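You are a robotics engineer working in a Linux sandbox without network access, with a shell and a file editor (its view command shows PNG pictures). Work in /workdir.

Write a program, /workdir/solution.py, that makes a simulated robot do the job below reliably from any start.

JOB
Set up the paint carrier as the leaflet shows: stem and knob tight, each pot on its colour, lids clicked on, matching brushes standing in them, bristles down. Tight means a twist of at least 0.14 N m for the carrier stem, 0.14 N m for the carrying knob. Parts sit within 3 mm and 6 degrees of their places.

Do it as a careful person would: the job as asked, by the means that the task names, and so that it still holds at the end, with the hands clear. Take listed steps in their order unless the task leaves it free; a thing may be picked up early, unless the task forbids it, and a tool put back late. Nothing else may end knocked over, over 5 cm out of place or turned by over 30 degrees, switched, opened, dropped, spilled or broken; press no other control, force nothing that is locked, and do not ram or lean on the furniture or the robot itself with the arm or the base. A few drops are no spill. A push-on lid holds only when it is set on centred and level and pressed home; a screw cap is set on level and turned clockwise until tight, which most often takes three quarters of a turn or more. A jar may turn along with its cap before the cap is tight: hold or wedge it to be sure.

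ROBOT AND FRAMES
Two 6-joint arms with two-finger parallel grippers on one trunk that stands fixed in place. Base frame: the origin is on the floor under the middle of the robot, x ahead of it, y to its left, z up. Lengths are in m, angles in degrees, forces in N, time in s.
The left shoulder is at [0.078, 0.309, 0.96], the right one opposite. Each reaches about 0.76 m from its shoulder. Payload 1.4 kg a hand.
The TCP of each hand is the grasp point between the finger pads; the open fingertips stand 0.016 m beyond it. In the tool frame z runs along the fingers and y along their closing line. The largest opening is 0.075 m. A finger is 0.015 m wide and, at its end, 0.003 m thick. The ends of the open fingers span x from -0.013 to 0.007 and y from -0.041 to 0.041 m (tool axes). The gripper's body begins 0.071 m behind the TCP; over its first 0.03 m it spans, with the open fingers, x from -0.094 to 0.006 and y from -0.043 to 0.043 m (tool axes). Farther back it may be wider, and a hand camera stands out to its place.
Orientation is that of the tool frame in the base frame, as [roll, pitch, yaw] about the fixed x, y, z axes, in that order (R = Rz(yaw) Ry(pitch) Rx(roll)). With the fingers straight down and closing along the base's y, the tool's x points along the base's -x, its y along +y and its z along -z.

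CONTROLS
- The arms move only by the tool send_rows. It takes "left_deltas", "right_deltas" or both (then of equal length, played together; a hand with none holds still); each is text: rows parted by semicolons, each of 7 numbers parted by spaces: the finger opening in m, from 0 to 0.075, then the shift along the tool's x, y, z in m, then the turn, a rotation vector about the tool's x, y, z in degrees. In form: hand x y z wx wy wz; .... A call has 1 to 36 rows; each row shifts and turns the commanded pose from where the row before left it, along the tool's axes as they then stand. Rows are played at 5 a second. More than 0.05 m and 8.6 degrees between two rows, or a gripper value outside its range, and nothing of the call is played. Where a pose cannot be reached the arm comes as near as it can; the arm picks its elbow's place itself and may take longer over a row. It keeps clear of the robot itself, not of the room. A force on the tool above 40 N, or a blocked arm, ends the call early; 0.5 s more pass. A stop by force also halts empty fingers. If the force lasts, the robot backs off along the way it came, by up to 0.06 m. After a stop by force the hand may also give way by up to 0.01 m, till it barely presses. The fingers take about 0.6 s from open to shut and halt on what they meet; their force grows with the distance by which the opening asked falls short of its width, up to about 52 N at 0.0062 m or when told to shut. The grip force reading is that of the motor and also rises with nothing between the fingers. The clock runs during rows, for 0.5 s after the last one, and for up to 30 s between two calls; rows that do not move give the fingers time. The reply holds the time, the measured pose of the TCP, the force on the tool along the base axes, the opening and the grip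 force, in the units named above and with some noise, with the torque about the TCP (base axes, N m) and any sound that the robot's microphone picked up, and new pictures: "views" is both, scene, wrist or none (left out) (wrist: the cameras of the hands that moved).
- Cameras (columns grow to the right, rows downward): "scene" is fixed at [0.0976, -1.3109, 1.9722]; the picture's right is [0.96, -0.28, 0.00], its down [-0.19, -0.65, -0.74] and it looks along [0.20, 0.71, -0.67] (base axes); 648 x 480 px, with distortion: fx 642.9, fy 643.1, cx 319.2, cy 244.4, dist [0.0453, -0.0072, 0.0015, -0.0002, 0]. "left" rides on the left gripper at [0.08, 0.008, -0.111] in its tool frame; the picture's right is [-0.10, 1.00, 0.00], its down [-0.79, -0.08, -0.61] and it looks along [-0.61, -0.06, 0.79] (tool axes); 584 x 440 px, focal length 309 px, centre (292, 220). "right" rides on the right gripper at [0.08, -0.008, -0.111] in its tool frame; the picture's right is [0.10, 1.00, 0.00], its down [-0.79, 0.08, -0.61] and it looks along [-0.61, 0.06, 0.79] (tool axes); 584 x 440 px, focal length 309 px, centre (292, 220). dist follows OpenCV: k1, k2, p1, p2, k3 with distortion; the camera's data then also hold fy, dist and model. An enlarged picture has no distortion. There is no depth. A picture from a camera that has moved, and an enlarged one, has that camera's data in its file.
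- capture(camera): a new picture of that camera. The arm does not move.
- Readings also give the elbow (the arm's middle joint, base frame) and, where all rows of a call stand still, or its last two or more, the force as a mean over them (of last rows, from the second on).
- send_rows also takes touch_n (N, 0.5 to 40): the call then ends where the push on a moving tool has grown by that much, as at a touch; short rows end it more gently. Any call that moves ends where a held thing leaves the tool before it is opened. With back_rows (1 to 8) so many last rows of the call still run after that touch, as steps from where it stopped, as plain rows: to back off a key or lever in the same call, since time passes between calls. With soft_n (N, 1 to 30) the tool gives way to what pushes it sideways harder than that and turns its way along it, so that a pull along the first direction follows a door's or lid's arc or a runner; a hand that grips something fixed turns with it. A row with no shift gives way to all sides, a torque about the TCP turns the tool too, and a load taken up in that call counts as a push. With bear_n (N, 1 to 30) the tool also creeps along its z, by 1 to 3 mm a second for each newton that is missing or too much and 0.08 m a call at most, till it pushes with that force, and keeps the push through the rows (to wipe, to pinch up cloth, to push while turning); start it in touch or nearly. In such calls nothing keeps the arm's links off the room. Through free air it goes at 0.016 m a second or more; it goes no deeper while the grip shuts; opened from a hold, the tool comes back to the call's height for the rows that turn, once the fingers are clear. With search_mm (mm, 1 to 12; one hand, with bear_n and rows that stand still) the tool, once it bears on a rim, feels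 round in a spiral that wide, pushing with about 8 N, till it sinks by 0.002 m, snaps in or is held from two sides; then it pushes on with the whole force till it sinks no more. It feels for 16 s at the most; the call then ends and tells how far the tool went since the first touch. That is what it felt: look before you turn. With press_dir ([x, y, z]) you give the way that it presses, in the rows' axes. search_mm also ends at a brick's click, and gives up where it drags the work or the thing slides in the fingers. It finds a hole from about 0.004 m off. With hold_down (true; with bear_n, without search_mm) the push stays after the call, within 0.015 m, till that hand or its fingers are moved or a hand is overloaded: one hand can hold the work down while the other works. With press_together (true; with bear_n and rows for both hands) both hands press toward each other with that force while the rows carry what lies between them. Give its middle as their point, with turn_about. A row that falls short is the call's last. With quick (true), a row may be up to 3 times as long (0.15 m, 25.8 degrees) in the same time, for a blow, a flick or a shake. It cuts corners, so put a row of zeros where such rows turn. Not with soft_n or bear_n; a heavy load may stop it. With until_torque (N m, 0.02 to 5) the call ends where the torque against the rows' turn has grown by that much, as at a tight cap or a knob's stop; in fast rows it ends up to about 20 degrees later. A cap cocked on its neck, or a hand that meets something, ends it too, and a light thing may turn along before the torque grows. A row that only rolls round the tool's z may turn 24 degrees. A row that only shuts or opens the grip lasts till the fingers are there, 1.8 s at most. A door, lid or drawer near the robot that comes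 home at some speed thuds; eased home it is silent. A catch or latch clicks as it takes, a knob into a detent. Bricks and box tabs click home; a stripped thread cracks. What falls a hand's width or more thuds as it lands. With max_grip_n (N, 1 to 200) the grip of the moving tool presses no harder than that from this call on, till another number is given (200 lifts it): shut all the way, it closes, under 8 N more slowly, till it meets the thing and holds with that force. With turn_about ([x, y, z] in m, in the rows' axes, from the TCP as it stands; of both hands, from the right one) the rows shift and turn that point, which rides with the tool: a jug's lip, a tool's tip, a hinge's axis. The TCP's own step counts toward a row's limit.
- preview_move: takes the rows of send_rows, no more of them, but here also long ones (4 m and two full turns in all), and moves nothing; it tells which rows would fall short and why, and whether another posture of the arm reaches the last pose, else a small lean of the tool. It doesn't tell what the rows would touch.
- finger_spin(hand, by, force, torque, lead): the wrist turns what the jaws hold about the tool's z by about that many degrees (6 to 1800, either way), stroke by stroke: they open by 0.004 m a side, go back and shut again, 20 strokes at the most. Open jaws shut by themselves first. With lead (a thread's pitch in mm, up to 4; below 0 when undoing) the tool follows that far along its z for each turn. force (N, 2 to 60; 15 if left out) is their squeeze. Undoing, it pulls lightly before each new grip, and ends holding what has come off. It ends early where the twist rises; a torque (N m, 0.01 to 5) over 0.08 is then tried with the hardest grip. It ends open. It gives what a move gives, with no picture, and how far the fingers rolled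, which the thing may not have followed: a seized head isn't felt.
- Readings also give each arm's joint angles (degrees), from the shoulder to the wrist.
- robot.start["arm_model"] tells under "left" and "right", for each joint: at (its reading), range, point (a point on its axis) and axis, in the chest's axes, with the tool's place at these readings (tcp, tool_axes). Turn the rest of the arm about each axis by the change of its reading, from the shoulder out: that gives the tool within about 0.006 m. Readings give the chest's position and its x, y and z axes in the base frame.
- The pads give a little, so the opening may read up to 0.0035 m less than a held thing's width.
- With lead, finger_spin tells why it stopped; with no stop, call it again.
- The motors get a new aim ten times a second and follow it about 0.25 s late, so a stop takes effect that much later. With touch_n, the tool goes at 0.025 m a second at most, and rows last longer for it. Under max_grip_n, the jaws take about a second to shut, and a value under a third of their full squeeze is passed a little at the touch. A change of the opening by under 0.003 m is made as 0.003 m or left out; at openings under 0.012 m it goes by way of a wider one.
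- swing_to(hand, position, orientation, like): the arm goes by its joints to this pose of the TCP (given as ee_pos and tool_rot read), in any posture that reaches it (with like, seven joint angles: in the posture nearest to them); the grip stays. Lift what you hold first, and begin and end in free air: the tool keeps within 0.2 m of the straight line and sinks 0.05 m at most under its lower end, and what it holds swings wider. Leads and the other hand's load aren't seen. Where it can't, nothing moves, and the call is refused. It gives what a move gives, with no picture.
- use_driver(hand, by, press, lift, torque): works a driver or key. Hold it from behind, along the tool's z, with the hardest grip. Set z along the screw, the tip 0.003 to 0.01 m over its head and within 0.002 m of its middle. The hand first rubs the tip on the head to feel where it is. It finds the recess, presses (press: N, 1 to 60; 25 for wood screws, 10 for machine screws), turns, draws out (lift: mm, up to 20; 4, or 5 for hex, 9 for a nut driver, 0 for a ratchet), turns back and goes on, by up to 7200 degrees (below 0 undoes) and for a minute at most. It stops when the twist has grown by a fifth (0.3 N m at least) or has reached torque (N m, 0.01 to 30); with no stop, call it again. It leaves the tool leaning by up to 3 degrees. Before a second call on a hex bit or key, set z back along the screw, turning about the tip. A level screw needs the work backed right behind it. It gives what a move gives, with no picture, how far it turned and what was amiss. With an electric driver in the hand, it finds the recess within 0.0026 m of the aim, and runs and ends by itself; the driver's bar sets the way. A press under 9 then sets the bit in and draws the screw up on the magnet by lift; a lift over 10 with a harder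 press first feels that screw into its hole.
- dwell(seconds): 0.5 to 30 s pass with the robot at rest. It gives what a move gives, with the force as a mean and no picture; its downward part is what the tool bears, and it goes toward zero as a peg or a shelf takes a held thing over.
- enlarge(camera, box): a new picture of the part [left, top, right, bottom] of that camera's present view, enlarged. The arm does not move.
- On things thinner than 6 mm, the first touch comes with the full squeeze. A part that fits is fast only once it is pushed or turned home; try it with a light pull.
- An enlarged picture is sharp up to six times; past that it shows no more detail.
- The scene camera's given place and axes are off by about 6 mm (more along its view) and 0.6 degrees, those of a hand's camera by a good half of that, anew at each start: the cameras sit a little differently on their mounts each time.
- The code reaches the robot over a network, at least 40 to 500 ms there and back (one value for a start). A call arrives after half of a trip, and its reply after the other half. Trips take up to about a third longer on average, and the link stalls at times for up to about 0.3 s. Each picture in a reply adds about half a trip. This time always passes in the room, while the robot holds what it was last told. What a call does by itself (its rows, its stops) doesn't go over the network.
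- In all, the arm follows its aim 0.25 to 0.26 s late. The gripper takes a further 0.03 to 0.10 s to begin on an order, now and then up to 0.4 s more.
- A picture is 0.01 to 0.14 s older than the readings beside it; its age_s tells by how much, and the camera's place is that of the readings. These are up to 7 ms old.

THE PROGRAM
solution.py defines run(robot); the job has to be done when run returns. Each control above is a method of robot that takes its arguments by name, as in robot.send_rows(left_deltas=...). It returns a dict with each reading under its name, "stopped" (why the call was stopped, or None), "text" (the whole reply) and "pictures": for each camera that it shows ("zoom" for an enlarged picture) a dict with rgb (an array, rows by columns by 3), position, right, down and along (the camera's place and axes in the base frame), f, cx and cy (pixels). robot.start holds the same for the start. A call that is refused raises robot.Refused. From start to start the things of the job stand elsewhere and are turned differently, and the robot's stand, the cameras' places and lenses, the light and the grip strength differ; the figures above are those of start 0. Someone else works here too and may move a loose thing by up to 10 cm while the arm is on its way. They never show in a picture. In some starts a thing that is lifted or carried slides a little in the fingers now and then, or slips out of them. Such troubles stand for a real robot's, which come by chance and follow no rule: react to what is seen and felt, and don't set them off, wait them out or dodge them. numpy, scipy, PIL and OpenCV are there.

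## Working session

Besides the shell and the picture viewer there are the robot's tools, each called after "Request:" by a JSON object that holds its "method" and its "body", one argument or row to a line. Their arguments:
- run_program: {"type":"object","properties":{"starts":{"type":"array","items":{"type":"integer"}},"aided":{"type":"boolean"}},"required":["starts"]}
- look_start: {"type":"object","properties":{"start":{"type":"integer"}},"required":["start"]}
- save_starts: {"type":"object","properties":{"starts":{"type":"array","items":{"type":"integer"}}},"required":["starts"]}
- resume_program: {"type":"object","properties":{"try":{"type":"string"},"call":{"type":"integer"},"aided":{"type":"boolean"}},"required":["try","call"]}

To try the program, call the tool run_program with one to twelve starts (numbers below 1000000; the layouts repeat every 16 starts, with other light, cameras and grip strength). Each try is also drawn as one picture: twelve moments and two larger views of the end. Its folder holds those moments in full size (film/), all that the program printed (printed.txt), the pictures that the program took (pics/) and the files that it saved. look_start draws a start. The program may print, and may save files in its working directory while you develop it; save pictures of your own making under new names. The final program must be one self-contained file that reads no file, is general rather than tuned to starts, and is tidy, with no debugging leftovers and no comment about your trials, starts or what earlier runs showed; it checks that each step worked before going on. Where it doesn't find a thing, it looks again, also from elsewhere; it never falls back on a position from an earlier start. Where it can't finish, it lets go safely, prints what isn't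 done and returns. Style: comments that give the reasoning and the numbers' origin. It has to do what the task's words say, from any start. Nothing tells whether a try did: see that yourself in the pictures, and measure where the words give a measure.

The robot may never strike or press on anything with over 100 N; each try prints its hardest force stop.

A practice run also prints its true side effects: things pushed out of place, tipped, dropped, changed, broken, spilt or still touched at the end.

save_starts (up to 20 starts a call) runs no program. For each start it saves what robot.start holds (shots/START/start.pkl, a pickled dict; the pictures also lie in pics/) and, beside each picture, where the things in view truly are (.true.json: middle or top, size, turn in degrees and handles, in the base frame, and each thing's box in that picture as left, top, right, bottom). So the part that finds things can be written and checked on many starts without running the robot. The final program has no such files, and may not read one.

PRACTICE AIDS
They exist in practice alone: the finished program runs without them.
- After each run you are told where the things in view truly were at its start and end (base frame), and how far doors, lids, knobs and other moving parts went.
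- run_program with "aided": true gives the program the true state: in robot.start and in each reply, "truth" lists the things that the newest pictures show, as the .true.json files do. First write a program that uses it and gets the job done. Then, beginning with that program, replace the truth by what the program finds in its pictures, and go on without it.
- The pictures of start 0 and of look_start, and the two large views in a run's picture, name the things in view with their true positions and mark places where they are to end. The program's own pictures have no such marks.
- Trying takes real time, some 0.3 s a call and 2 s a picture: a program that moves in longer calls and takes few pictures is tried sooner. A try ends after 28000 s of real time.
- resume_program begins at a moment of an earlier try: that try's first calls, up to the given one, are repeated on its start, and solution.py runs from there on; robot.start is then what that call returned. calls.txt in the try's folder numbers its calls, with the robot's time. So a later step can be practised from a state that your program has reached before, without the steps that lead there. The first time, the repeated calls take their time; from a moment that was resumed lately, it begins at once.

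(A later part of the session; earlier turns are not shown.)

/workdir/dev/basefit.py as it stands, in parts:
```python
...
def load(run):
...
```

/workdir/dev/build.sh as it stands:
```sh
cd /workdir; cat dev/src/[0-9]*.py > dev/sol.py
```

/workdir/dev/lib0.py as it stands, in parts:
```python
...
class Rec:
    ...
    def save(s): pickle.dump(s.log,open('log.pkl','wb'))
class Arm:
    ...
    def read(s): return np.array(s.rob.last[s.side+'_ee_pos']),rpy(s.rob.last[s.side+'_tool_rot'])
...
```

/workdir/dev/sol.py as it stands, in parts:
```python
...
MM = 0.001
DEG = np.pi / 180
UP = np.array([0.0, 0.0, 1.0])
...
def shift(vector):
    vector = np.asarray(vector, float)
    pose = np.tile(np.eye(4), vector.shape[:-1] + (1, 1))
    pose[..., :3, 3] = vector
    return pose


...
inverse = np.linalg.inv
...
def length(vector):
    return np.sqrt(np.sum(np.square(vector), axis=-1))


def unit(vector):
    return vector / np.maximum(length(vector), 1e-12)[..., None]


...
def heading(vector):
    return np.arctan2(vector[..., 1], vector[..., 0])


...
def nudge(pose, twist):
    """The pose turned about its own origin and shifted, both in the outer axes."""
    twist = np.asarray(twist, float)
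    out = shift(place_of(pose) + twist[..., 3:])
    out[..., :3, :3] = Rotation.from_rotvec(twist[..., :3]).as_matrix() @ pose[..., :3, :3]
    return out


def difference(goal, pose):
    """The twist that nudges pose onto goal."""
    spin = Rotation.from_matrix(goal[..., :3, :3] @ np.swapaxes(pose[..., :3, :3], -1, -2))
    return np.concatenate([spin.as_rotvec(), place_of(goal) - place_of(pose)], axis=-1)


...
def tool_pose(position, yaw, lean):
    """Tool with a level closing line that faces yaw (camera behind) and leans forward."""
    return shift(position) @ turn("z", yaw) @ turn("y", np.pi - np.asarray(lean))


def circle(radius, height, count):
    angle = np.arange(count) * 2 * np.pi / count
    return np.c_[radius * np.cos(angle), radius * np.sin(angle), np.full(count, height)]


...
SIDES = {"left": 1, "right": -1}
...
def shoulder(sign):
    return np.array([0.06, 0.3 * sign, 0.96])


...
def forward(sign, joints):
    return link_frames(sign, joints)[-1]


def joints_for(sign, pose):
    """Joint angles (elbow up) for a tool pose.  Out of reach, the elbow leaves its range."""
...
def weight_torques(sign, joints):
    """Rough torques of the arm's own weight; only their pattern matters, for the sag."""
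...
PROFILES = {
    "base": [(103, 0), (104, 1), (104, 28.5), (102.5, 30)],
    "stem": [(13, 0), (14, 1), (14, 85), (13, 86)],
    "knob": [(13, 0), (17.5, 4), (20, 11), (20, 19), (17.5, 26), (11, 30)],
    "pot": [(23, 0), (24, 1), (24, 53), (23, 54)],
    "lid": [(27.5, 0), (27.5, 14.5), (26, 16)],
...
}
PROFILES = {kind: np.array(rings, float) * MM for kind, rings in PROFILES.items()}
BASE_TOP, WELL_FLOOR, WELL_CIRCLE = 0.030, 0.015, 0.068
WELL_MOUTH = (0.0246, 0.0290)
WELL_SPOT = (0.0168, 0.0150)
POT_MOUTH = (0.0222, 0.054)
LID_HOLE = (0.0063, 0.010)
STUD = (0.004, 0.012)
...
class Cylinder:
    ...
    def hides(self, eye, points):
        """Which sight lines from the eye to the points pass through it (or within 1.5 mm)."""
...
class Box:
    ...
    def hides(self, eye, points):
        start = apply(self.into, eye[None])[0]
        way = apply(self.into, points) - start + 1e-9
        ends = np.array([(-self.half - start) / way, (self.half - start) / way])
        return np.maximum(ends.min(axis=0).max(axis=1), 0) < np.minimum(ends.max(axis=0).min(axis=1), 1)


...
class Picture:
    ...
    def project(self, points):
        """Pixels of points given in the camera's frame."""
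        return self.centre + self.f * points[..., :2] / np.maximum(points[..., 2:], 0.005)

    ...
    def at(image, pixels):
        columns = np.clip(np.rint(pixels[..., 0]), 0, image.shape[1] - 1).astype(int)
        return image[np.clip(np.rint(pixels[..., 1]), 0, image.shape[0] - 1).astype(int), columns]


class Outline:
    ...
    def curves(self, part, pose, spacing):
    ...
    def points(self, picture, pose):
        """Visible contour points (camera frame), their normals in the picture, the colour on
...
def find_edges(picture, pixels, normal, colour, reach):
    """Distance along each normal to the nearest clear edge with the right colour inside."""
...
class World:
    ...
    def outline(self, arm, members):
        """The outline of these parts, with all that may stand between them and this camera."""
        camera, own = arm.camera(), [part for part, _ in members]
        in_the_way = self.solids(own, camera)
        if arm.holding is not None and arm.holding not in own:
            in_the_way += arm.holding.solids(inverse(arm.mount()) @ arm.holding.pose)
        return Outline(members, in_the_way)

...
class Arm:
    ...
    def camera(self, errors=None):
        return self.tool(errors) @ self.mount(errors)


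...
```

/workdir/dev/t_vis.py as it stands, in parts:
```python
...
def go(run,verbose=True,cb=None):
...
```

View /workdir/dev/m.png

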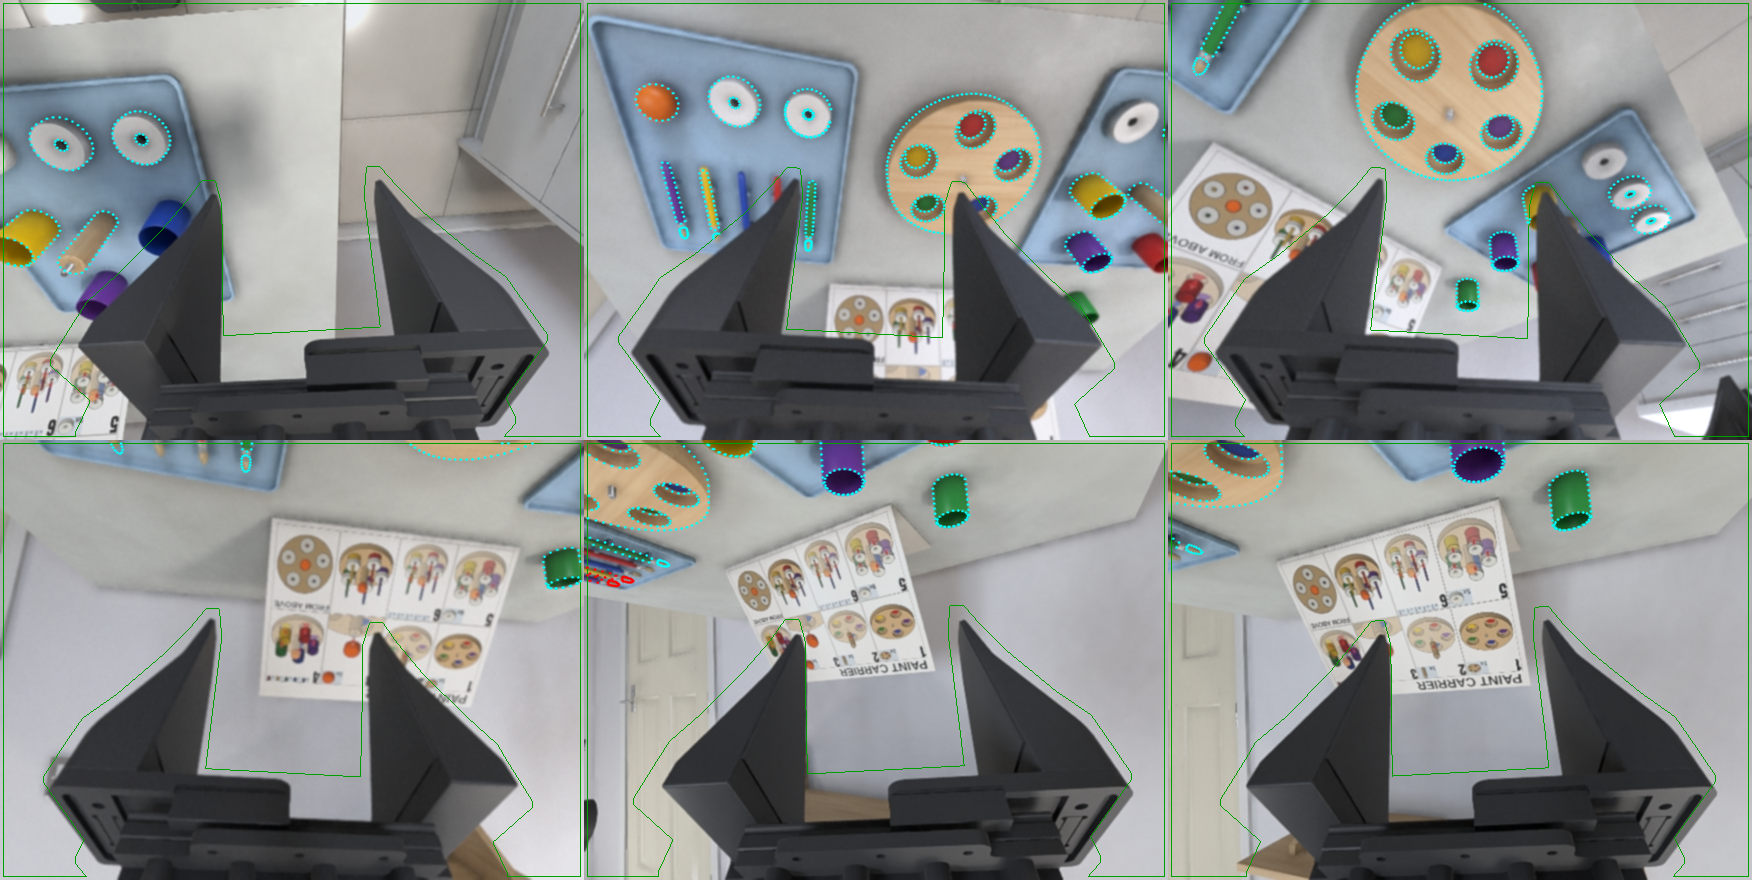

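```bash
cd /workdir; cat dev/mont.py; python dev/mont.py dev/m2.png 6 0.5 runs/005_start15/pics/*zoom.png; python -c "
import cv2; print(cv2.imread('/workdir/dev/m2.png').shape)"
```

```text
import sys,cv2,numpy as np,glob,os
# usage: mont.py out cols scale files...
out,cols,sc=sys.argv[1],int(sys.argv[2]),float(sys.argv[3])
ims=[]
for f in sys.argv[4:]:
    im=cv2.imread(f); im=cv2.resize(im,None,fx=sc,fy=sc,interpolation=cv2.INTER_AREA if sc<1 else cv2.INTER_CUBIC)
    cv2.putText(im,os.path.basename(f)[:-4],(4,14),0,0.5,(0,0,255),1); ims.append(im)
H=max(i.shape[0] for i in ims);W=max(i.shape[1] for i in ims)
rows=(len(ims)+cols-1)//cols
M=np.zeros((rows*H,cols*W,3),np.uint8)
for k,i in enumerate(ims): M[k//cols*H:k//cols*H+i.shape[0],k%cols*W:k%cols*W+i.shape[1]]=i
cv2.imwrite(out,M)
(1100, 1752, 3)
```

View /workdir/dev/m2.png

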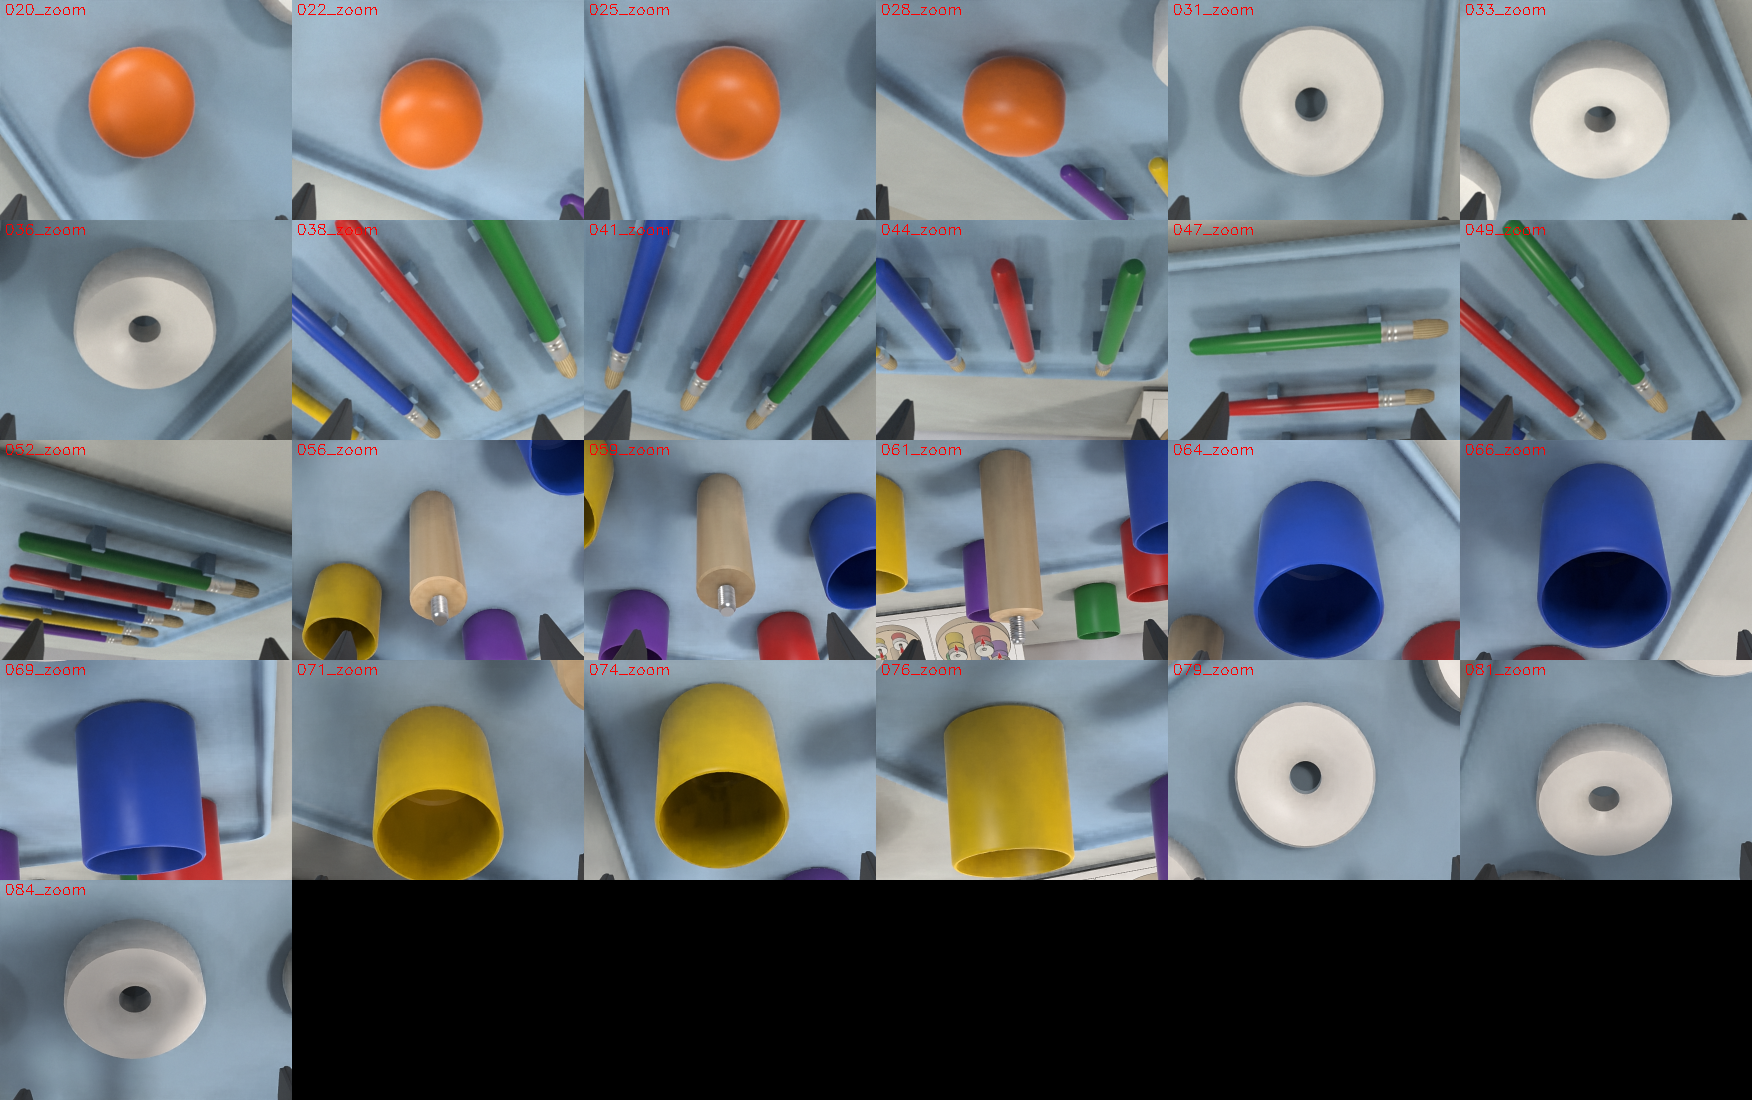

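```bash
cd /workdir; python - <<'E'
import json,glob
seen={}
for f in glob.glob('shots/*/pics/*.true.json')+glob.glob('shots/*/*.true.json'):
    d=json.load(open(f))
    L=d if isinstance(d,list) else d.get('things',d)
    for t in L:
        n=t['name']
        seen.setdefault(n,[]).append(t)
for n,v in seen.items(): print(n,len(v),{k:v[0][k] for k in v[0] if k not in('name','box')}, set(tuple(t['size']) for t in v if 'size' in t))
E
cat > dev/proffit.py <<'E'
import sys; sys.path.insert(0,'/workdir/dev')
from t_vis import *
import sol
from scipy.optimize import least_squares
V=[]
def cb(W,a,pics,seen):
    if len(pics)>1:
        for p in W.parts:
            if p.state!='loose': continue
            T=inverse(a.camera())@p.pose
            o=W.outline(a,[(p,np.eye(4))])
            if o.points(pics[1],T)[3]>0.8: V.append((p,T,pics,o,a.camera()))
W,A,log,ims=go('runs/005_start15',False,cb)
pickle.dump(V,open('/tmp/V.pkl','wb'))
print([(str(v[0])) for v in V])
E
python dev/proffit.py
```

```text
carrier base 48 {'centre': [0.483, -0.004, 0.761], 'size': [0.208, 0.208, 0.042], 'yaw': -98.0, 'tilt': 0, 'foot_top_z': [0.74, 0.782]} {(0.208, 0.208, 0.042)}
red pot 48 {'centre': [0.599, 0.399, 0.771], 'size': [0.048, 0.048, 0.054], 'yaw': -124.0, 'tilt': 0, 'foot_top_z': [0.744, 0.798]} {(0.048, 0.048, 0.054)}
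red stubby brush 48 {'centre': [0.565, -0.281, 0.756], 'size': [0.011, 0.011, 0.136], 'yaw': -97.0, 'tilt': 90, 'foot_top_z': [0.751, 0.762]} {(0.011, 0.011, 0.136)}
yellow pot 48 {'centre': [0.478, 0.213, 0.771], 'size': [0.048, 0.048, 0.054], 'yaw': -87.0, 'tilt': 0, 'foot_top_z': [0.744, 0.798]} {(0.048, 0.048, 0.054)}
yellow stubby brush 48 {'centre': [0.553, -0.376, 0.756], 'size': [0.011, 0.011, 0.136], 'yaw': -97.0, 'tilt': 90, 'foot_top_z': [0.751, 0.762]} {(0.011, 0.011, 0.136)}
green pot 48 {'centre': [0.705, 0.302, 0.767], 'size': [0.048, 0.048, 0.054], 'yaw': 53.0, 'tilt': 0, 'foot_top_z': [0.74, 0.794]} {(0.048, 0.048, 0.054)}
green stubby brush 48 {'centre': [0.571, -0.233, 0.756], 'size': [0.011, 0.011, 0.136], 'yaw': -97.0, 'tilt': 90, 'foot_top_z': [0.751, 0.762]} {(0.011, 0.011, 0.136)}
blue pot 48 {'centre': [0.469, 0.385, 0.771], 'size': [0.048, 0.048, 0.054], 'yaw': -87.0, 'tilt': 0, 'foot_top_z': [0.744, 0.798]} {(0.048, 0.048, 0.054)}
blue stubby brush 48 {'centre': [0.559, -0.329, 0.756], 'size': [0.011, 0.011, 0.136], 'yaw': -97.0, 'tilt': 90, 'foot_top_z': [0.751, 0.762]} {(0.011, 0.011, 0.136)}
purple pot 45 {'centre': [0.593, 0.195, 0.771], 'size': [0.048, 0.048, 0.054], 'yaw': 79.0, 'tilt': 0, 'foot_top_z': [0.744, 0.798]} {(0.048, 0.048, 0.054)}
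purple stubby brush 48 {'centre': [0.547, -0.424, 0.756], 'size': [0.011, 0.011, 0.136], 'yaw': -97.0, 'tilt': 90, 'foot_top_z': [0.751, 0.762]} {(0.011, 0.011, 0.136)}
funnel lid 240 {'centre': [0.364, 0.379, 0.752], 'size': [0.055, 0.055, 0.016], 'yaw': 93.0, 'tilt': 0, 'foot_top_z': [0.744, 0.76]} {(0.055, 0.055, 0.016)}
carrier stem 3 {'centre': [0.484, 0.184, 0.793], 'size': [0.028, 0.028, 0.098], 'yaw': 89.0, 'tilt': 0, 'foot_top_z': [0.744, 0.842]} {(0.028, 0.028, 0.098)}
['knob', 'knob', 'knob', 'knob', 'lid', 'lid', 'red brush', 'blue brush', 'red brush', 'green brush', 'red brush', 'green brush', 'blue brush', 'red brush', 'green brush', 'red brush', 'green brush', 'red brush', 'yellow brush', 'green brush', 'blue brush', 'stem', 'stem', 'stem', 'green pot', 'blue pot', 'blue pot', 'blue pot', 'yellow pot', 'yellow pot', 'yellow pot', 'lid', 'lid', 'lid']
```

```bash
cd /workdir; cat > dev/proffit2.py <<'E'
import sys; sys.path.insert(0,'/workdir/dev')
from t_vis import *
import sol
from scipy.optimize import least_squares
V=pickle.load(open('/tmp/V.pkl','rb'))
def setp(kind,x):
    if kind=='knob':
        R,H,a,b,c,d=x; t=np.radians([0,22,45,68,90])
        sol.PROFILES['knob']=np.r_[np.c_[R-a+a*np.sin(t),b-b*np.cos(t)],np.c_[R-c+c*np.cos(t),H-d+d*np.sin(t)]]*MM
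    if kind=='lid':
        sol.PROFILES['lid']=np.array([(x[0],0),(x[1],16-x[2]),(x[1]-x[2],16)])*MM; sol.LID_HOLE=(x[3]*MM,x[4]*MM)
    if kind=='pot':
        sol.PROFILES['pot']=np.array([(x[0]-x[2],0),(x[0],x[2]),(x[1],54)])*MM; sol.POT_MOUTH=(x[3]*MM,.054)
    if kind=='stem':
        sol.PROFILES['stem']=np.array([(x[0]-x[2],0),(x[0],x[2]),(x[1],86-x[3]),(x[1]-x[3],86)])*MM
    if kind=='brush':
        sol.PROFILES['brush']=np.array([(x[0],x[1]),(x[2],60),(x[3],100),(x[4],132),(x[4]*.7,135),(0.5,136)])*MM
        sol.PROFILES['bristles']=np.array([(x[5],0),(x[6],4),(x[7],10),(x[8],x[9])])*MM
X0={'knob':[20,30,6,8,8,8],'lid':[27.5,27.5,1,6.3,10],'pot':[24,24,1,22.4],'stem':[14,14,1,1],'brush':[5.5,34,5.5,5.5,4.5,1.5,4,5,5,18]}
out=[]
for kind,x0 in X0.items():
    vs=[v for v in V if v[0].kind==kind]; x=np.array(x0,float); tw=np.zeros((len(vs),6))
    for reach in (14,8,5,4):
        setp(kind,x); E=[]
        for (p,T,pics,o,C),t in zip(vs,tw):
            pic=pics[1]; e=[]
            for pts,outw,col in o.curves(p,nudge(T,t),8/pic.f):
                if len(pts)==0: e.append(np.zeros((0,2))); continue
                u=pic.project(pts); n=unit(outw[:,:2]); g,ok=find_edges(pic,u,n,col,reach); ok&=pic.at(pic.free,u)>0
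                for s in o.in_the_way: ok&=~s.hides(np.zeros(3),pts)
                e.append((u+g[:,None]*n)[ok])
            E.append(e)
        def res1(i,t):
            p,T,pics,o,C=vs[i]; pic=pics[1]; r=[]
            for (pts,outw,col),e in zip(o.curves(p,nudge(T,t),1/pic.f),E[i]):
                if len(e)==0: continue
                if len(pts)==0: r.append(np.zeros(len(e))); continue
                u=pic.project(pts); n=unit(outw[:,:2]); j=length(e[:,None]-u).argmin(1); r.append(np.sum((e-u[j])*n[j],1))
            return np.concatenate(r)
        for it in range(3):
            n=len(x); H=np.zeros((n+6*len(vs),)*2); g=np.zeros(len(H)); H[:n,:n]=np.eye(n)/9; g[:n]=(x-x0)/9; R=[]
            for i in range(len(vs)):
                setp(kind,x); r=res1(i,tw[i]); J=np.zeros((len(r),len(H))); R.append(r)
                for k in range(6): h=[3e-3,2e-4][k//3]; J[:,n+6*i+k]=(res1(i,tw[i]+h*np.eye(6)[k])-r)/h
                for k in range(n): setp(kind,x+.15*np.eye(n)[k]); J[:,k]=(res1(i,tw[i])-r)/.15
                w=1/(1+(r/(reach/6))**2); H+=(J.T*w)@J; g+=(J.T*w)@r
                P=1/np.array([.15*DEG]*3+[(.5 if kind=='knob' else 2)*MM]*3)**2; s=slice(n+6*i,n+6*i+6); H[s,s]+=np.diag(P); g[s]+=P*tw[i]
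            d=-np.linalg.solve(H,g); x+=d[:n]; tw+=d[n:].reshape(-1,6)
    print(kind,x,'med res',np.median(np.abs(np.concatenate(R))))
    print(np.array([v[4][:3,:3]@t[3:]/MM for v,t in zip(vs,tw)]).T)
    setp(kind,x)
    for i in {'knob':[1,3],'lid':[1,4],'pot':[3,5],'stem':[2],'brush':[14]}[kind]:
        p,T,pics,o,C=vs[i]; pic=pics[1]; im=np.clip(pic.rgb[...,::-1]*255,0,255).astype(np.uint8).copy()
        for u in pic.project(o.points(pic,nudge(T,tw[i]))[0])[::2]: cv2.circle(im,(int(u[0]*16),int(u[1]*16)),12,(0,0,255),-1,cv2.LINE_AA,4)
        out.append(im[:,50:-50])
cv2.imwrite('dev/m.png',np.vstack([np.hstack(out[i:i+4]) for i in range(0,8,4)]))
E
time python dev/proffit2.py
```

```text
knob [20.02 30.45  8.81 12.05  9.88 10.59] med res 0.378869805874025
[[-0.18  0.39  0.69 -0.  ]
 [-0.09 -0.06 -0.2   0.16]
 [ 0.63  0.01  0.02 -0.27]]
lid [27.27 27.23  0.8   6.31 10.57] med res 0.14554611672914805
[[-0.1  -0.11  0.09  0.14 -0.12]
 [ 0.01  0.03  0.13 -0.11 -0.  ]
 [-0.    0.21 -1.36 -0.65 -0.23]]
pot [24.44 24.21  0.37 22.89] med res 0.4835267687162982
[[ 1.43  0.7   0.71  2.19  0.48  0.89  1.89]
 [-0.21 -0.36  0.29 -0.35 -0.33 -0.07 -1.17]
 [-0.34 -0.05 -0.2  -0.35  0.1   0.02 -0.32]]
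stem [14.05 14.18  1.7   0.96] med res 0.14968873750703152
[[-0.01  0.01  0.7 ]
 [ 0.2  -0.1  -0.21]
 [-0.29 -1.25 -1.18]]
brush [ 5.27 33.49  5.2   5.37  4.8   3.07  4.5   5.06  4.78 15.96] med res 0.26768710600387824
[[-1.32 -2.27 -1.7  -2.38 -1.7  -1.04 -1.45 -1.4  -0.5  -1.47 -1.38 -1.67 -1.25 -0.41 -1.08]
 [ 0.28  0.55  0.28  0.02  0.23 -0.38  0.2   0.46  0.88  0.11 -0.08  0.78  0.06  0.33 -0.16]
 [ 0.09  0.69 -0.3   0.34  0.5   0.32  0.51  0.78  1.02  0.21 -0.46  0.61 -1.71 -0.31  0.07]]
real	0m7.942s
user	0m10.967s
sys	0m0.157s
```

View /workdir/dev/m.png

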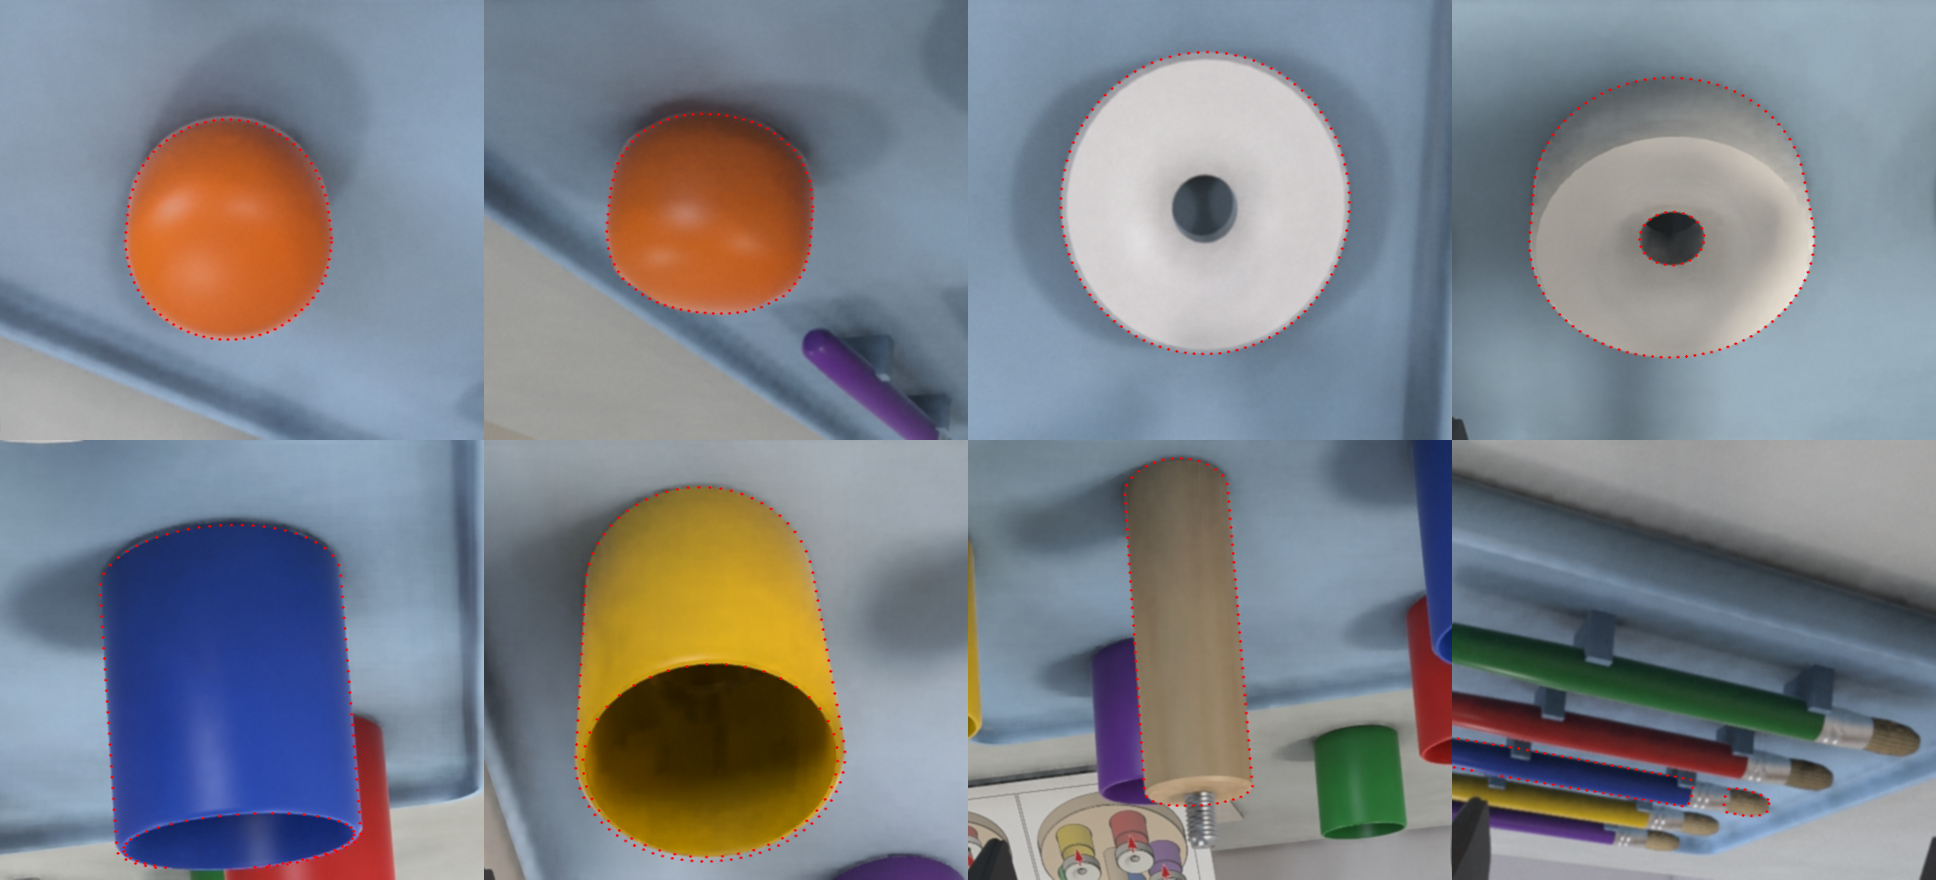

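```bash
cd /workdir; python - <<'E'
import re
s=open('dev/src/20_vision.py').read()
a=s.index('    "stem": [(13, 0)'); b=s.index('}\nPROFILES = {kind')
s=s[:a]+'''    "stem": [(12.5, 0), (14, 1.5), (14, 85), (13, 86)],
    "knob": [(11, 0), (14.5, 0.9), (17.4, 3.5), (19.4, 7.5), (20, 12), (20, 19.6), (19.3, 23.5),
             (17.1, 27), (13.8, 29.3), (10, 30)],
    "pot": [(23.8, 0), (24.2, 0.5), (24.2, 54)],
    "lid": [(27.3, 0), (27.3, 15.2), (26.5, 16)],
    "brush": [(5.3, 33.5), (5.4, 100), (4.8, 132), (3.4, 135), (0.5, 136)],
    "bristles": [(3, 0), (4.5, 4), (5, 10), (4.8, 16)],
'''+s[b:]
s=s.replace('POT_MOUTH = (0.0222, 0.054)','POT_MOUTH = (0.0228, 0.054)').replace('LID_HOLE = (0.0063, 0.010)','LID_HOLE = (0.0063, 0.0105)')
open('dev/src/20_vision.py','w').write(s)
E
sh dev/build.sh
cat > dev/fric.py <<'E'
import sys,pickle; sys.path.insert(0,'/workdir/dev')
from sol import *
np.set_printoptions(linewidth=200,suppress=True,precision=3)
def rd(r,s):
    T=shift(r[s+'_ee_pos']); T[:3,:3]=Rotation.from_euler('xyz',r[s+'_tool_rot'],degrees=True).as_matrix(); return T
def data(run,s):
    log=pickle.load(open(run+'/log.pkl','rb')); sg=SIDES[s]
    T=rd(log[0][2],s); D=[]; q0=joints_for(sg,T)
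    for n,k,r in log:
        if n=='send_rows' and s+'_deltas' in k:
            rows=np.array([x.split() for x in k[s+'_deltas'].split(';')],float)
            for row in rows: T=T@nudge(np.eye(4),np.r_[row[4:]*DEG,row[1:4]])
            if any('reach' in kk for kk in r) or r['stopped']: break
            q=joints_for(sg,rd(r,s)); D.append((joints_for(sg,T),q,q-q0,weight_torques(sg,q))); q0=q
    return np.array(D)
if __name__=='__main__':
  for run in sys.argv[1:]:
    for s in SIDES:
        D=data(run,s); print(run,s,len(D))
        if len(D)<10: continue
        for j in range(6):
            m=np.abs(D[:,2,j])>1*DEG
            A=np.c_[np.ones(m.sum()),np.sign(D[m,2,j]),D[m,3,j]]; y=(D[m,0,j]-D[m,1,j])/DEG
            x=np.linalg.lstsq(A,y,rcond=1e-4)[0]; print('  j',j+1,m.sum(),x,'sd %.3f res %.3f'%(y.std(),(y-A@x).std()))
E
python dev/fric.py runs/004_start6 runs/004_start15 runs/005_start15
```

```text
runs/004_start6 left 68
  j 1 46 [-0.039  0.051  0.   ] sd 0.150 res 0.141
  j 2 58 [ 0.17   0.177 -0.017] sd 0.373 res 0.335
  j 3 67 [ 4.586  0.135 -0.818] sd 0.661 res 0.633
  j 4 64 [-0.214  0.238  0.345] sd 0.453 res 0.392
  j 5 48 [ 0.087  0.245 -0.319] sd 0.318 res 0.168
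  j 6 50 [-0.046  0.297  0.   ] sd 0.340 res 0.168
runs/004_start6 right 82
  j 1 56 [0.069 0.012 0.   ] sd 0.283 res 0.283
  j 2 56 [-0.028  0.091  0.021] sd 0.229 res 0.193
  j 3 64 [-2.117  0.082  0.362] sd 0.358 res 0.312
  j 4 57 [ 0.116  0.286 -0.575] sd 0.716 res 0.548
  j 5 52 [-0.092  0.276  0.148] sd 0.305 res 0.151
  j 6 55 [-0.037  0.32   0.   ] sd 0.411 res 0.259
runs/004_start15 left 69
  j 1 47 [0.022 0.02  0.   ] sd 0.118 res 0.116
  j 2 51 [-0.033  0.215  0.008] sd 0.353 res 0.273
  j 3 65 [ 2.613  0.193 -0.489] sd 0.545 res 0.507
  j 4 56 [0.039 0.224 0.078] sd 0.376 res 0.308
  j 5 47 [-0.042  0.269  0.167] sd 0.281 res 0.122
  j 6 49 [0.012 0.261 0.   ] sd 0.312 res 0.172
runs/004_start15 right 82
  j 1 55 [0.023 0.021 0.   ] sd 0.235 res 0.234
  j 2 55 [-0.182  0.125  0.   ] sd 0.237 res 0.201
  j 3 65 [ 0.753  0.109 -0.13 ] sd 0.293 res 0.270
  j 4 55 [0.024 0.179 0.162] sd 0.484 res 0.456
  j 5 52 [-0.058  0.252 -0.545] sd 0.344 res 0.150
  j 6 55 [0.086 0.36  0.   ] sd 0.475 res 0.311
runs/005_start15 left 19
  j 1 18 [0.115 0.    0.   ] sd 0.201 res 0.201
  j 2 16 [-0.137  0.109  0.026] sd 0.263 res 0.215
  j 3 16 [-1.527  0.162  0.272] sd 0.307 res 0.202
  j 4 15 [ 0.391  0.119 -0.542] sd 0.462 res 0.264
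  j 5 18 [ 0.052  0.287 -0.361] sd 0.324 res 0.123
  j 6 19 [0.063 0.261 0.   ] sd 0.298 res 0.151
runs/005_start15 right 9
```

```bash
cd /workdir; df -h . /tmp | cat; du -sh runs/*; ls runs/004_start6/pics/*.png | wc -l; python - <<'E'
import pickle
log=pickle.load(open('runs/004_start6/log.pkl','rb'))
print(sum(len(l[2]['pictures']) for l in log))
r=log[5][2]; print(r['text']); print({k:v for k,v in r.items() if k not in('text','pictures','truth')}); print({k:v for k,v in list(r['pictures'].values())[0].items() if k!='rgb'})
E
head -5 runs/004_start6/calls.txt | cut -c1-200
```

```text
Filesystem      Size  Used Avail Use% Mounted on
/dev/vda        252G  2.0G   80G   3% /
/dev/vda        252G  2.0G   80G   3% /
11M	runs/002_start12
27M	runs/003_start9
160M	runs/004_start15
161M	runs/004_start6
69M	runs/005_start15
143
143
time: 14.9
left_ee_pos: [0.2986, 0.45, 0.9996]
left_tool_rot: [179.8, 10.0, -149.7]
left_contact_force: [0.0, -0.4, -0.6]
left_mean force: [-0.16, -0.07, -0.14]
left_torque: [-0.01, -0.01, 0.01]
left_opening: 0.075
left_grasp_force: 0.0
left_joint angles: [-32.0, 2.6, 0.0, 96.6, 70.9, 89.9, -1.7]
left_elbow: [0.0869, 0.3169, 1.2241]
right_ee_pos: [0.382, -0.5236, 1.2435]
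right_tool_rot: [-64.9, -29.9, -117.5]
right_contact_force: [-0.1, 1.2, 0.8]
right_mean force: [0.01, 0.22, 1.06]
right_torque: [0.05, 0.03, -0.04]
right_opening: 0.0112
right_grasp_force: 0.1
right_joint angles: [-38.6, -18.6, 0.0, 140.7, -55.6, 67.6, -113.0]
right_elbow: [0.0101, -0.26, 1.2098]
right joints allow a turn about the tool's z of: [220.0, 0.0]
chest position: [0.0001, -0.0, 0.9599]
chest axes: [[1.0, 0.0, 0.0], [0.0, 1.0, 0.0], [0.0, 0.0, 1.0]]
{'stopped': None, 'time': 14.9, 'left_ee_pos': [0.2986, 0.45, 0.9996], 'left_tool_rot': [179.8, 10.0, -149.7], 'left_contact_force': [0.0, -0.4, -0.6], 'left_mean force': [-0.16, -0.07, -0.14], 'left_torque': [-0.01, -0.01, 0.01], 'left_opening': 0.075, 'left_grasp_force': 0.0, 'left_joint angles': [-32.0, 2.6, 0.0, 96.6, 70.9, 89.9, -1.7], 'left_elbow': [0.0869, 0.3169, 1.2241], 'right_ee_pos': [0.382, -0.5236, 1.2435], 'right_tool_rot': [-64.9, -29.9, -117.5], 'right_contact_force': [-0.1, 1.2, 0.8], 'right_mean force': [0.01, 0.22, 1.06], 'right_torque': [0.05, 0.03, -0.04], 'right_opening': 0.0112, 'right_grasp_force': 0.1, 'right_joint angles': [-38.6, -18.6, 0.0, 140.7, -55.6, 67.6, -113.0], 'right_elbow': [0.0101, -0.26, 1.2098], "right joints allow a turn about the tool's z of": [220.0, 0.0], 'chest position': [0.0001, -0.0, 0.9599], 'chest axes': [[1.0, 0.0, 0.0], [0.0, 1.0, 0.0], [0.0, 0.0, 1.0]], 'real': 0.8615388870239258}
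1 4.3 s send_rows
2 11.2 s send_rows
3 12.7 s send_rows
4 12.9 s enlarge
5 14.9 s send_rowsTraceback (most recent call last):
  File "<stdin>", line 4, in <module>
IndexError: list index out of range
```

```bash
cd /workdir; cat > solution.py <<'E'
import sys; sys.path.insert(0,'/workdir/dev')
from lib0 import Rec
from sol import *
np.set_printoptions(linewidth=200,suppress=True,precision=2)
def run(robot):
    rob=Rec(robot)
    try: main(rob)
    finally: rob.save()
def rd(r,s):
    T=shift(r[s+'_ee_pos']); T[:3,:3]=Rotation.from_euler('xyz',r[s+'_tool_rot'],degrees=True).as_matrix(); return T
class A:
    def __init__(s,rob,side): s.rob=rob; s.side=side; s.sg=SIDES[side]; s.aim=s.read(); s.g=.075
    def read(s): return joints_for(s.sg,rd(s.rob.last,s.side))
    def play(s,path,rest=0,**k):
        T=forward(s.sg,np.array([s.aim]+list(path)+[path[-1]]*rest)); D=difference(inverse(T[:-1])@T[1:],np.eye(4))
        s.aim=np.array(path[-1])
        r=s.rob.send_rows(**{s.side+'_deltas':'; '.join(' '.join('%.6f'%v for v in np.r_[s.g,d[3:],d[:3]/DEG]) for d in D)},**k)
        s.rob.log[-1][1]['aim']=s.aim
        return r
    def go(s,q,step=3,**k):
        n=int(np.ceil(np.abs(q-s.aim).max()/(step*DEG))); return s.play(np.linspace(s.aim,q,n+1)[1:],**k)
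def main(rob):
    rng=np.random.default_rng(0)
    R=A(rob,'right')
    for p,yaw,lean in (([.40,-.15,.95],20,30),([.48,-.2,.93],-20,30),([.33,-.3,.93],10,10)):
        q=joints_for(-1,tool_pose(p,yaw*DEG,lean*DEG))
        R.go(q)
        for i in range(3): R.play([R.aim])
        rob.dwell(seconds=2)
        for sgn in (1,-1,-1,1):
            for i in range(7): R.play([R.aim+sgn*0.1*DEG*np.array([1,1,-1,1,1,1])])
    # press on the base's top with shut fingers
    b=[t for t in rob.start['truth'] if t['name']=='carrier base'][0]; c=np.array(b['centre']); a=(b['yaw']-90+36)*DEG+np.arange(5)*72*DEG
    P=c+0.06*np.c_[np.cos(a),np.sin(a),0*a]; p=P[np.argmin(length(P-shoulder(-1)))]; R.g=0
    yaw=heading(p-shoulder(-1)); T=lambda z:joints_for(-1,tool_pose([p[0],p[1],z],yaw,20*DEG))
    R.go(T(.9)); R.go(T(.80),rest=2)
    for z in np.arange(.797,.745,-.003):
        r=R.play([T(z)],rest=2)
        if r['stopped'] or abs(r['right_contact_force'][2])>28: break
    rob.dwell(seconds=2)
    R.go(T(.795),step=1,rest=2)
    d=(forward(-1,R.aim)[:3,:3].T@-UP).tolist()
    for f in (5,15,28):
        r=R.play([R.aim],rest=12,bear_n=f,press_dir=d); print(r['text'][-420:] if f==5 else '')
        rob.dwell(seconds=1)
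    R.go(T(.84),step=1,rest=2)
E
```

```text
(no output)
```

Request:
{"method": "run_program", "body": {
  "starts": [15],
  "aided": true
}}

```text
start 15: the program ran to its end; ended at 161 s after 118 calls; force stops 0; side effects: none; picture: runs/006_start15/film.png
truly, at the start (base frame, m): carrier base middle [0.426, -0.151, 0.761], turned -88.0 degrees; red pot middle [0.545, 0.226, 0.771], turned -90.0 degrees; red stubby brush middle [0.518, -0.411, 0.756], turned -95.0 degrees; yellow pot middle [0.44, 0.054, 0.771], turned -90.0 degrees; yellow stubby brush middle [0.51, -0.507, 0.756], turned -95.0 degrees; green pot middle [0.712, 0.177, 0.767], turned 43.0 degrees; green stubby brush middle [0.522, -0.363, 0.756], turned -95.0 degrees; blue pot middle [0.44, 0.226, 0.771], turned -90.0 degrees; blue stubby brush middle [0.514, -0.459, 0.756], turned -95.0 degrees; purple pot middle [0.55, 0.102, 0.771], turned 67.0 degrees; purple stubby brush middle [0.506, -0.555, 0.756], turned -95.0 degrees; funnel lid middle [0.335, 0.226, 0.752], turned 90.0 degrees; funnel lid middle [0.335, 0.14, 0.752], turned 90.0 degrees; funnel lid middle [0.335, 0.054, 0.752], turned 90.0 degrees; funnel lid middle [0.361, -0.36, 0.752], turned 85.0 degrees; funnel lid middle [0.354, -0.446, 0.752], turned 85.0 degrees
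truly, at the end (base frame, m): carrier base middle [0.426, -0.151, 0.761], turned -88.0 degrees; red pot middle [0.545, 0.226, 0.771], turned -90.0 degrees; red stubby brush middle [0.518, -0.411, 0.756], turned -95.0 degrees; yellow pot middle [0.44, 0.054, 0.771], turned -90.0 degrees; yellow stubby brush middle [0.51, -0.507, 0.756], turned -95.0 degrees; green pot middle [0.712, 0.177, 0.767], turned 43.0 degrees; green stubby brush middle [0.522, -0.363, 0.756], turned -95.0 degrees; blue pot middle [0.44, 0.226, 0.771], turned -90.0 degrees; blue stubby brush middle [0.514, -0.459, 0.756], turned -95.0 degrees; purple pot middle [0.55, 0.102, 0.771], turned 67.0 degrees; purple stubby brush middle [0.506, -0.555, 0.756], turned -95.0 degrees; funnel lid middle [0.335, 0.226, 0.752], turned 90.0 degrees; funnel lid middle [0.335, 0.14, 0.752], turned 90.0 degrees; funnel lid middle [0.335, 0.054, 0.752], turned 90.0 degrees; funnel lid middle [0.361, -0.36, 0.752], turned 85.0 degrees; funnel lid middle [0.354, -0.446, 0.752], turned 85.0 degrees
ntact_force: [-0.1, -0.6, 6.0]
right_mean force: [-0.77, -0.2, 4.65]
right_torque: [0.0, 0.05, 0.01]
right_opening: 0.0
right_grasp_force: 43.3
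right_joint angles: [19.5, 22.2, 0.0, 126.7, 11.3, 90.0, 0.2]
right_elbow: [0.173, -0.2599, 1.204]
right joints allow a turn about the tool's z of: [120.0, -120.0]
chest position: [-0.0002, 0.0002, 0.9598]
chest axes: [[1.0, 0.0, 0.0001], [0.0, 1.0, 0.0], [-0.0001, 0.0, 1.0]]
```

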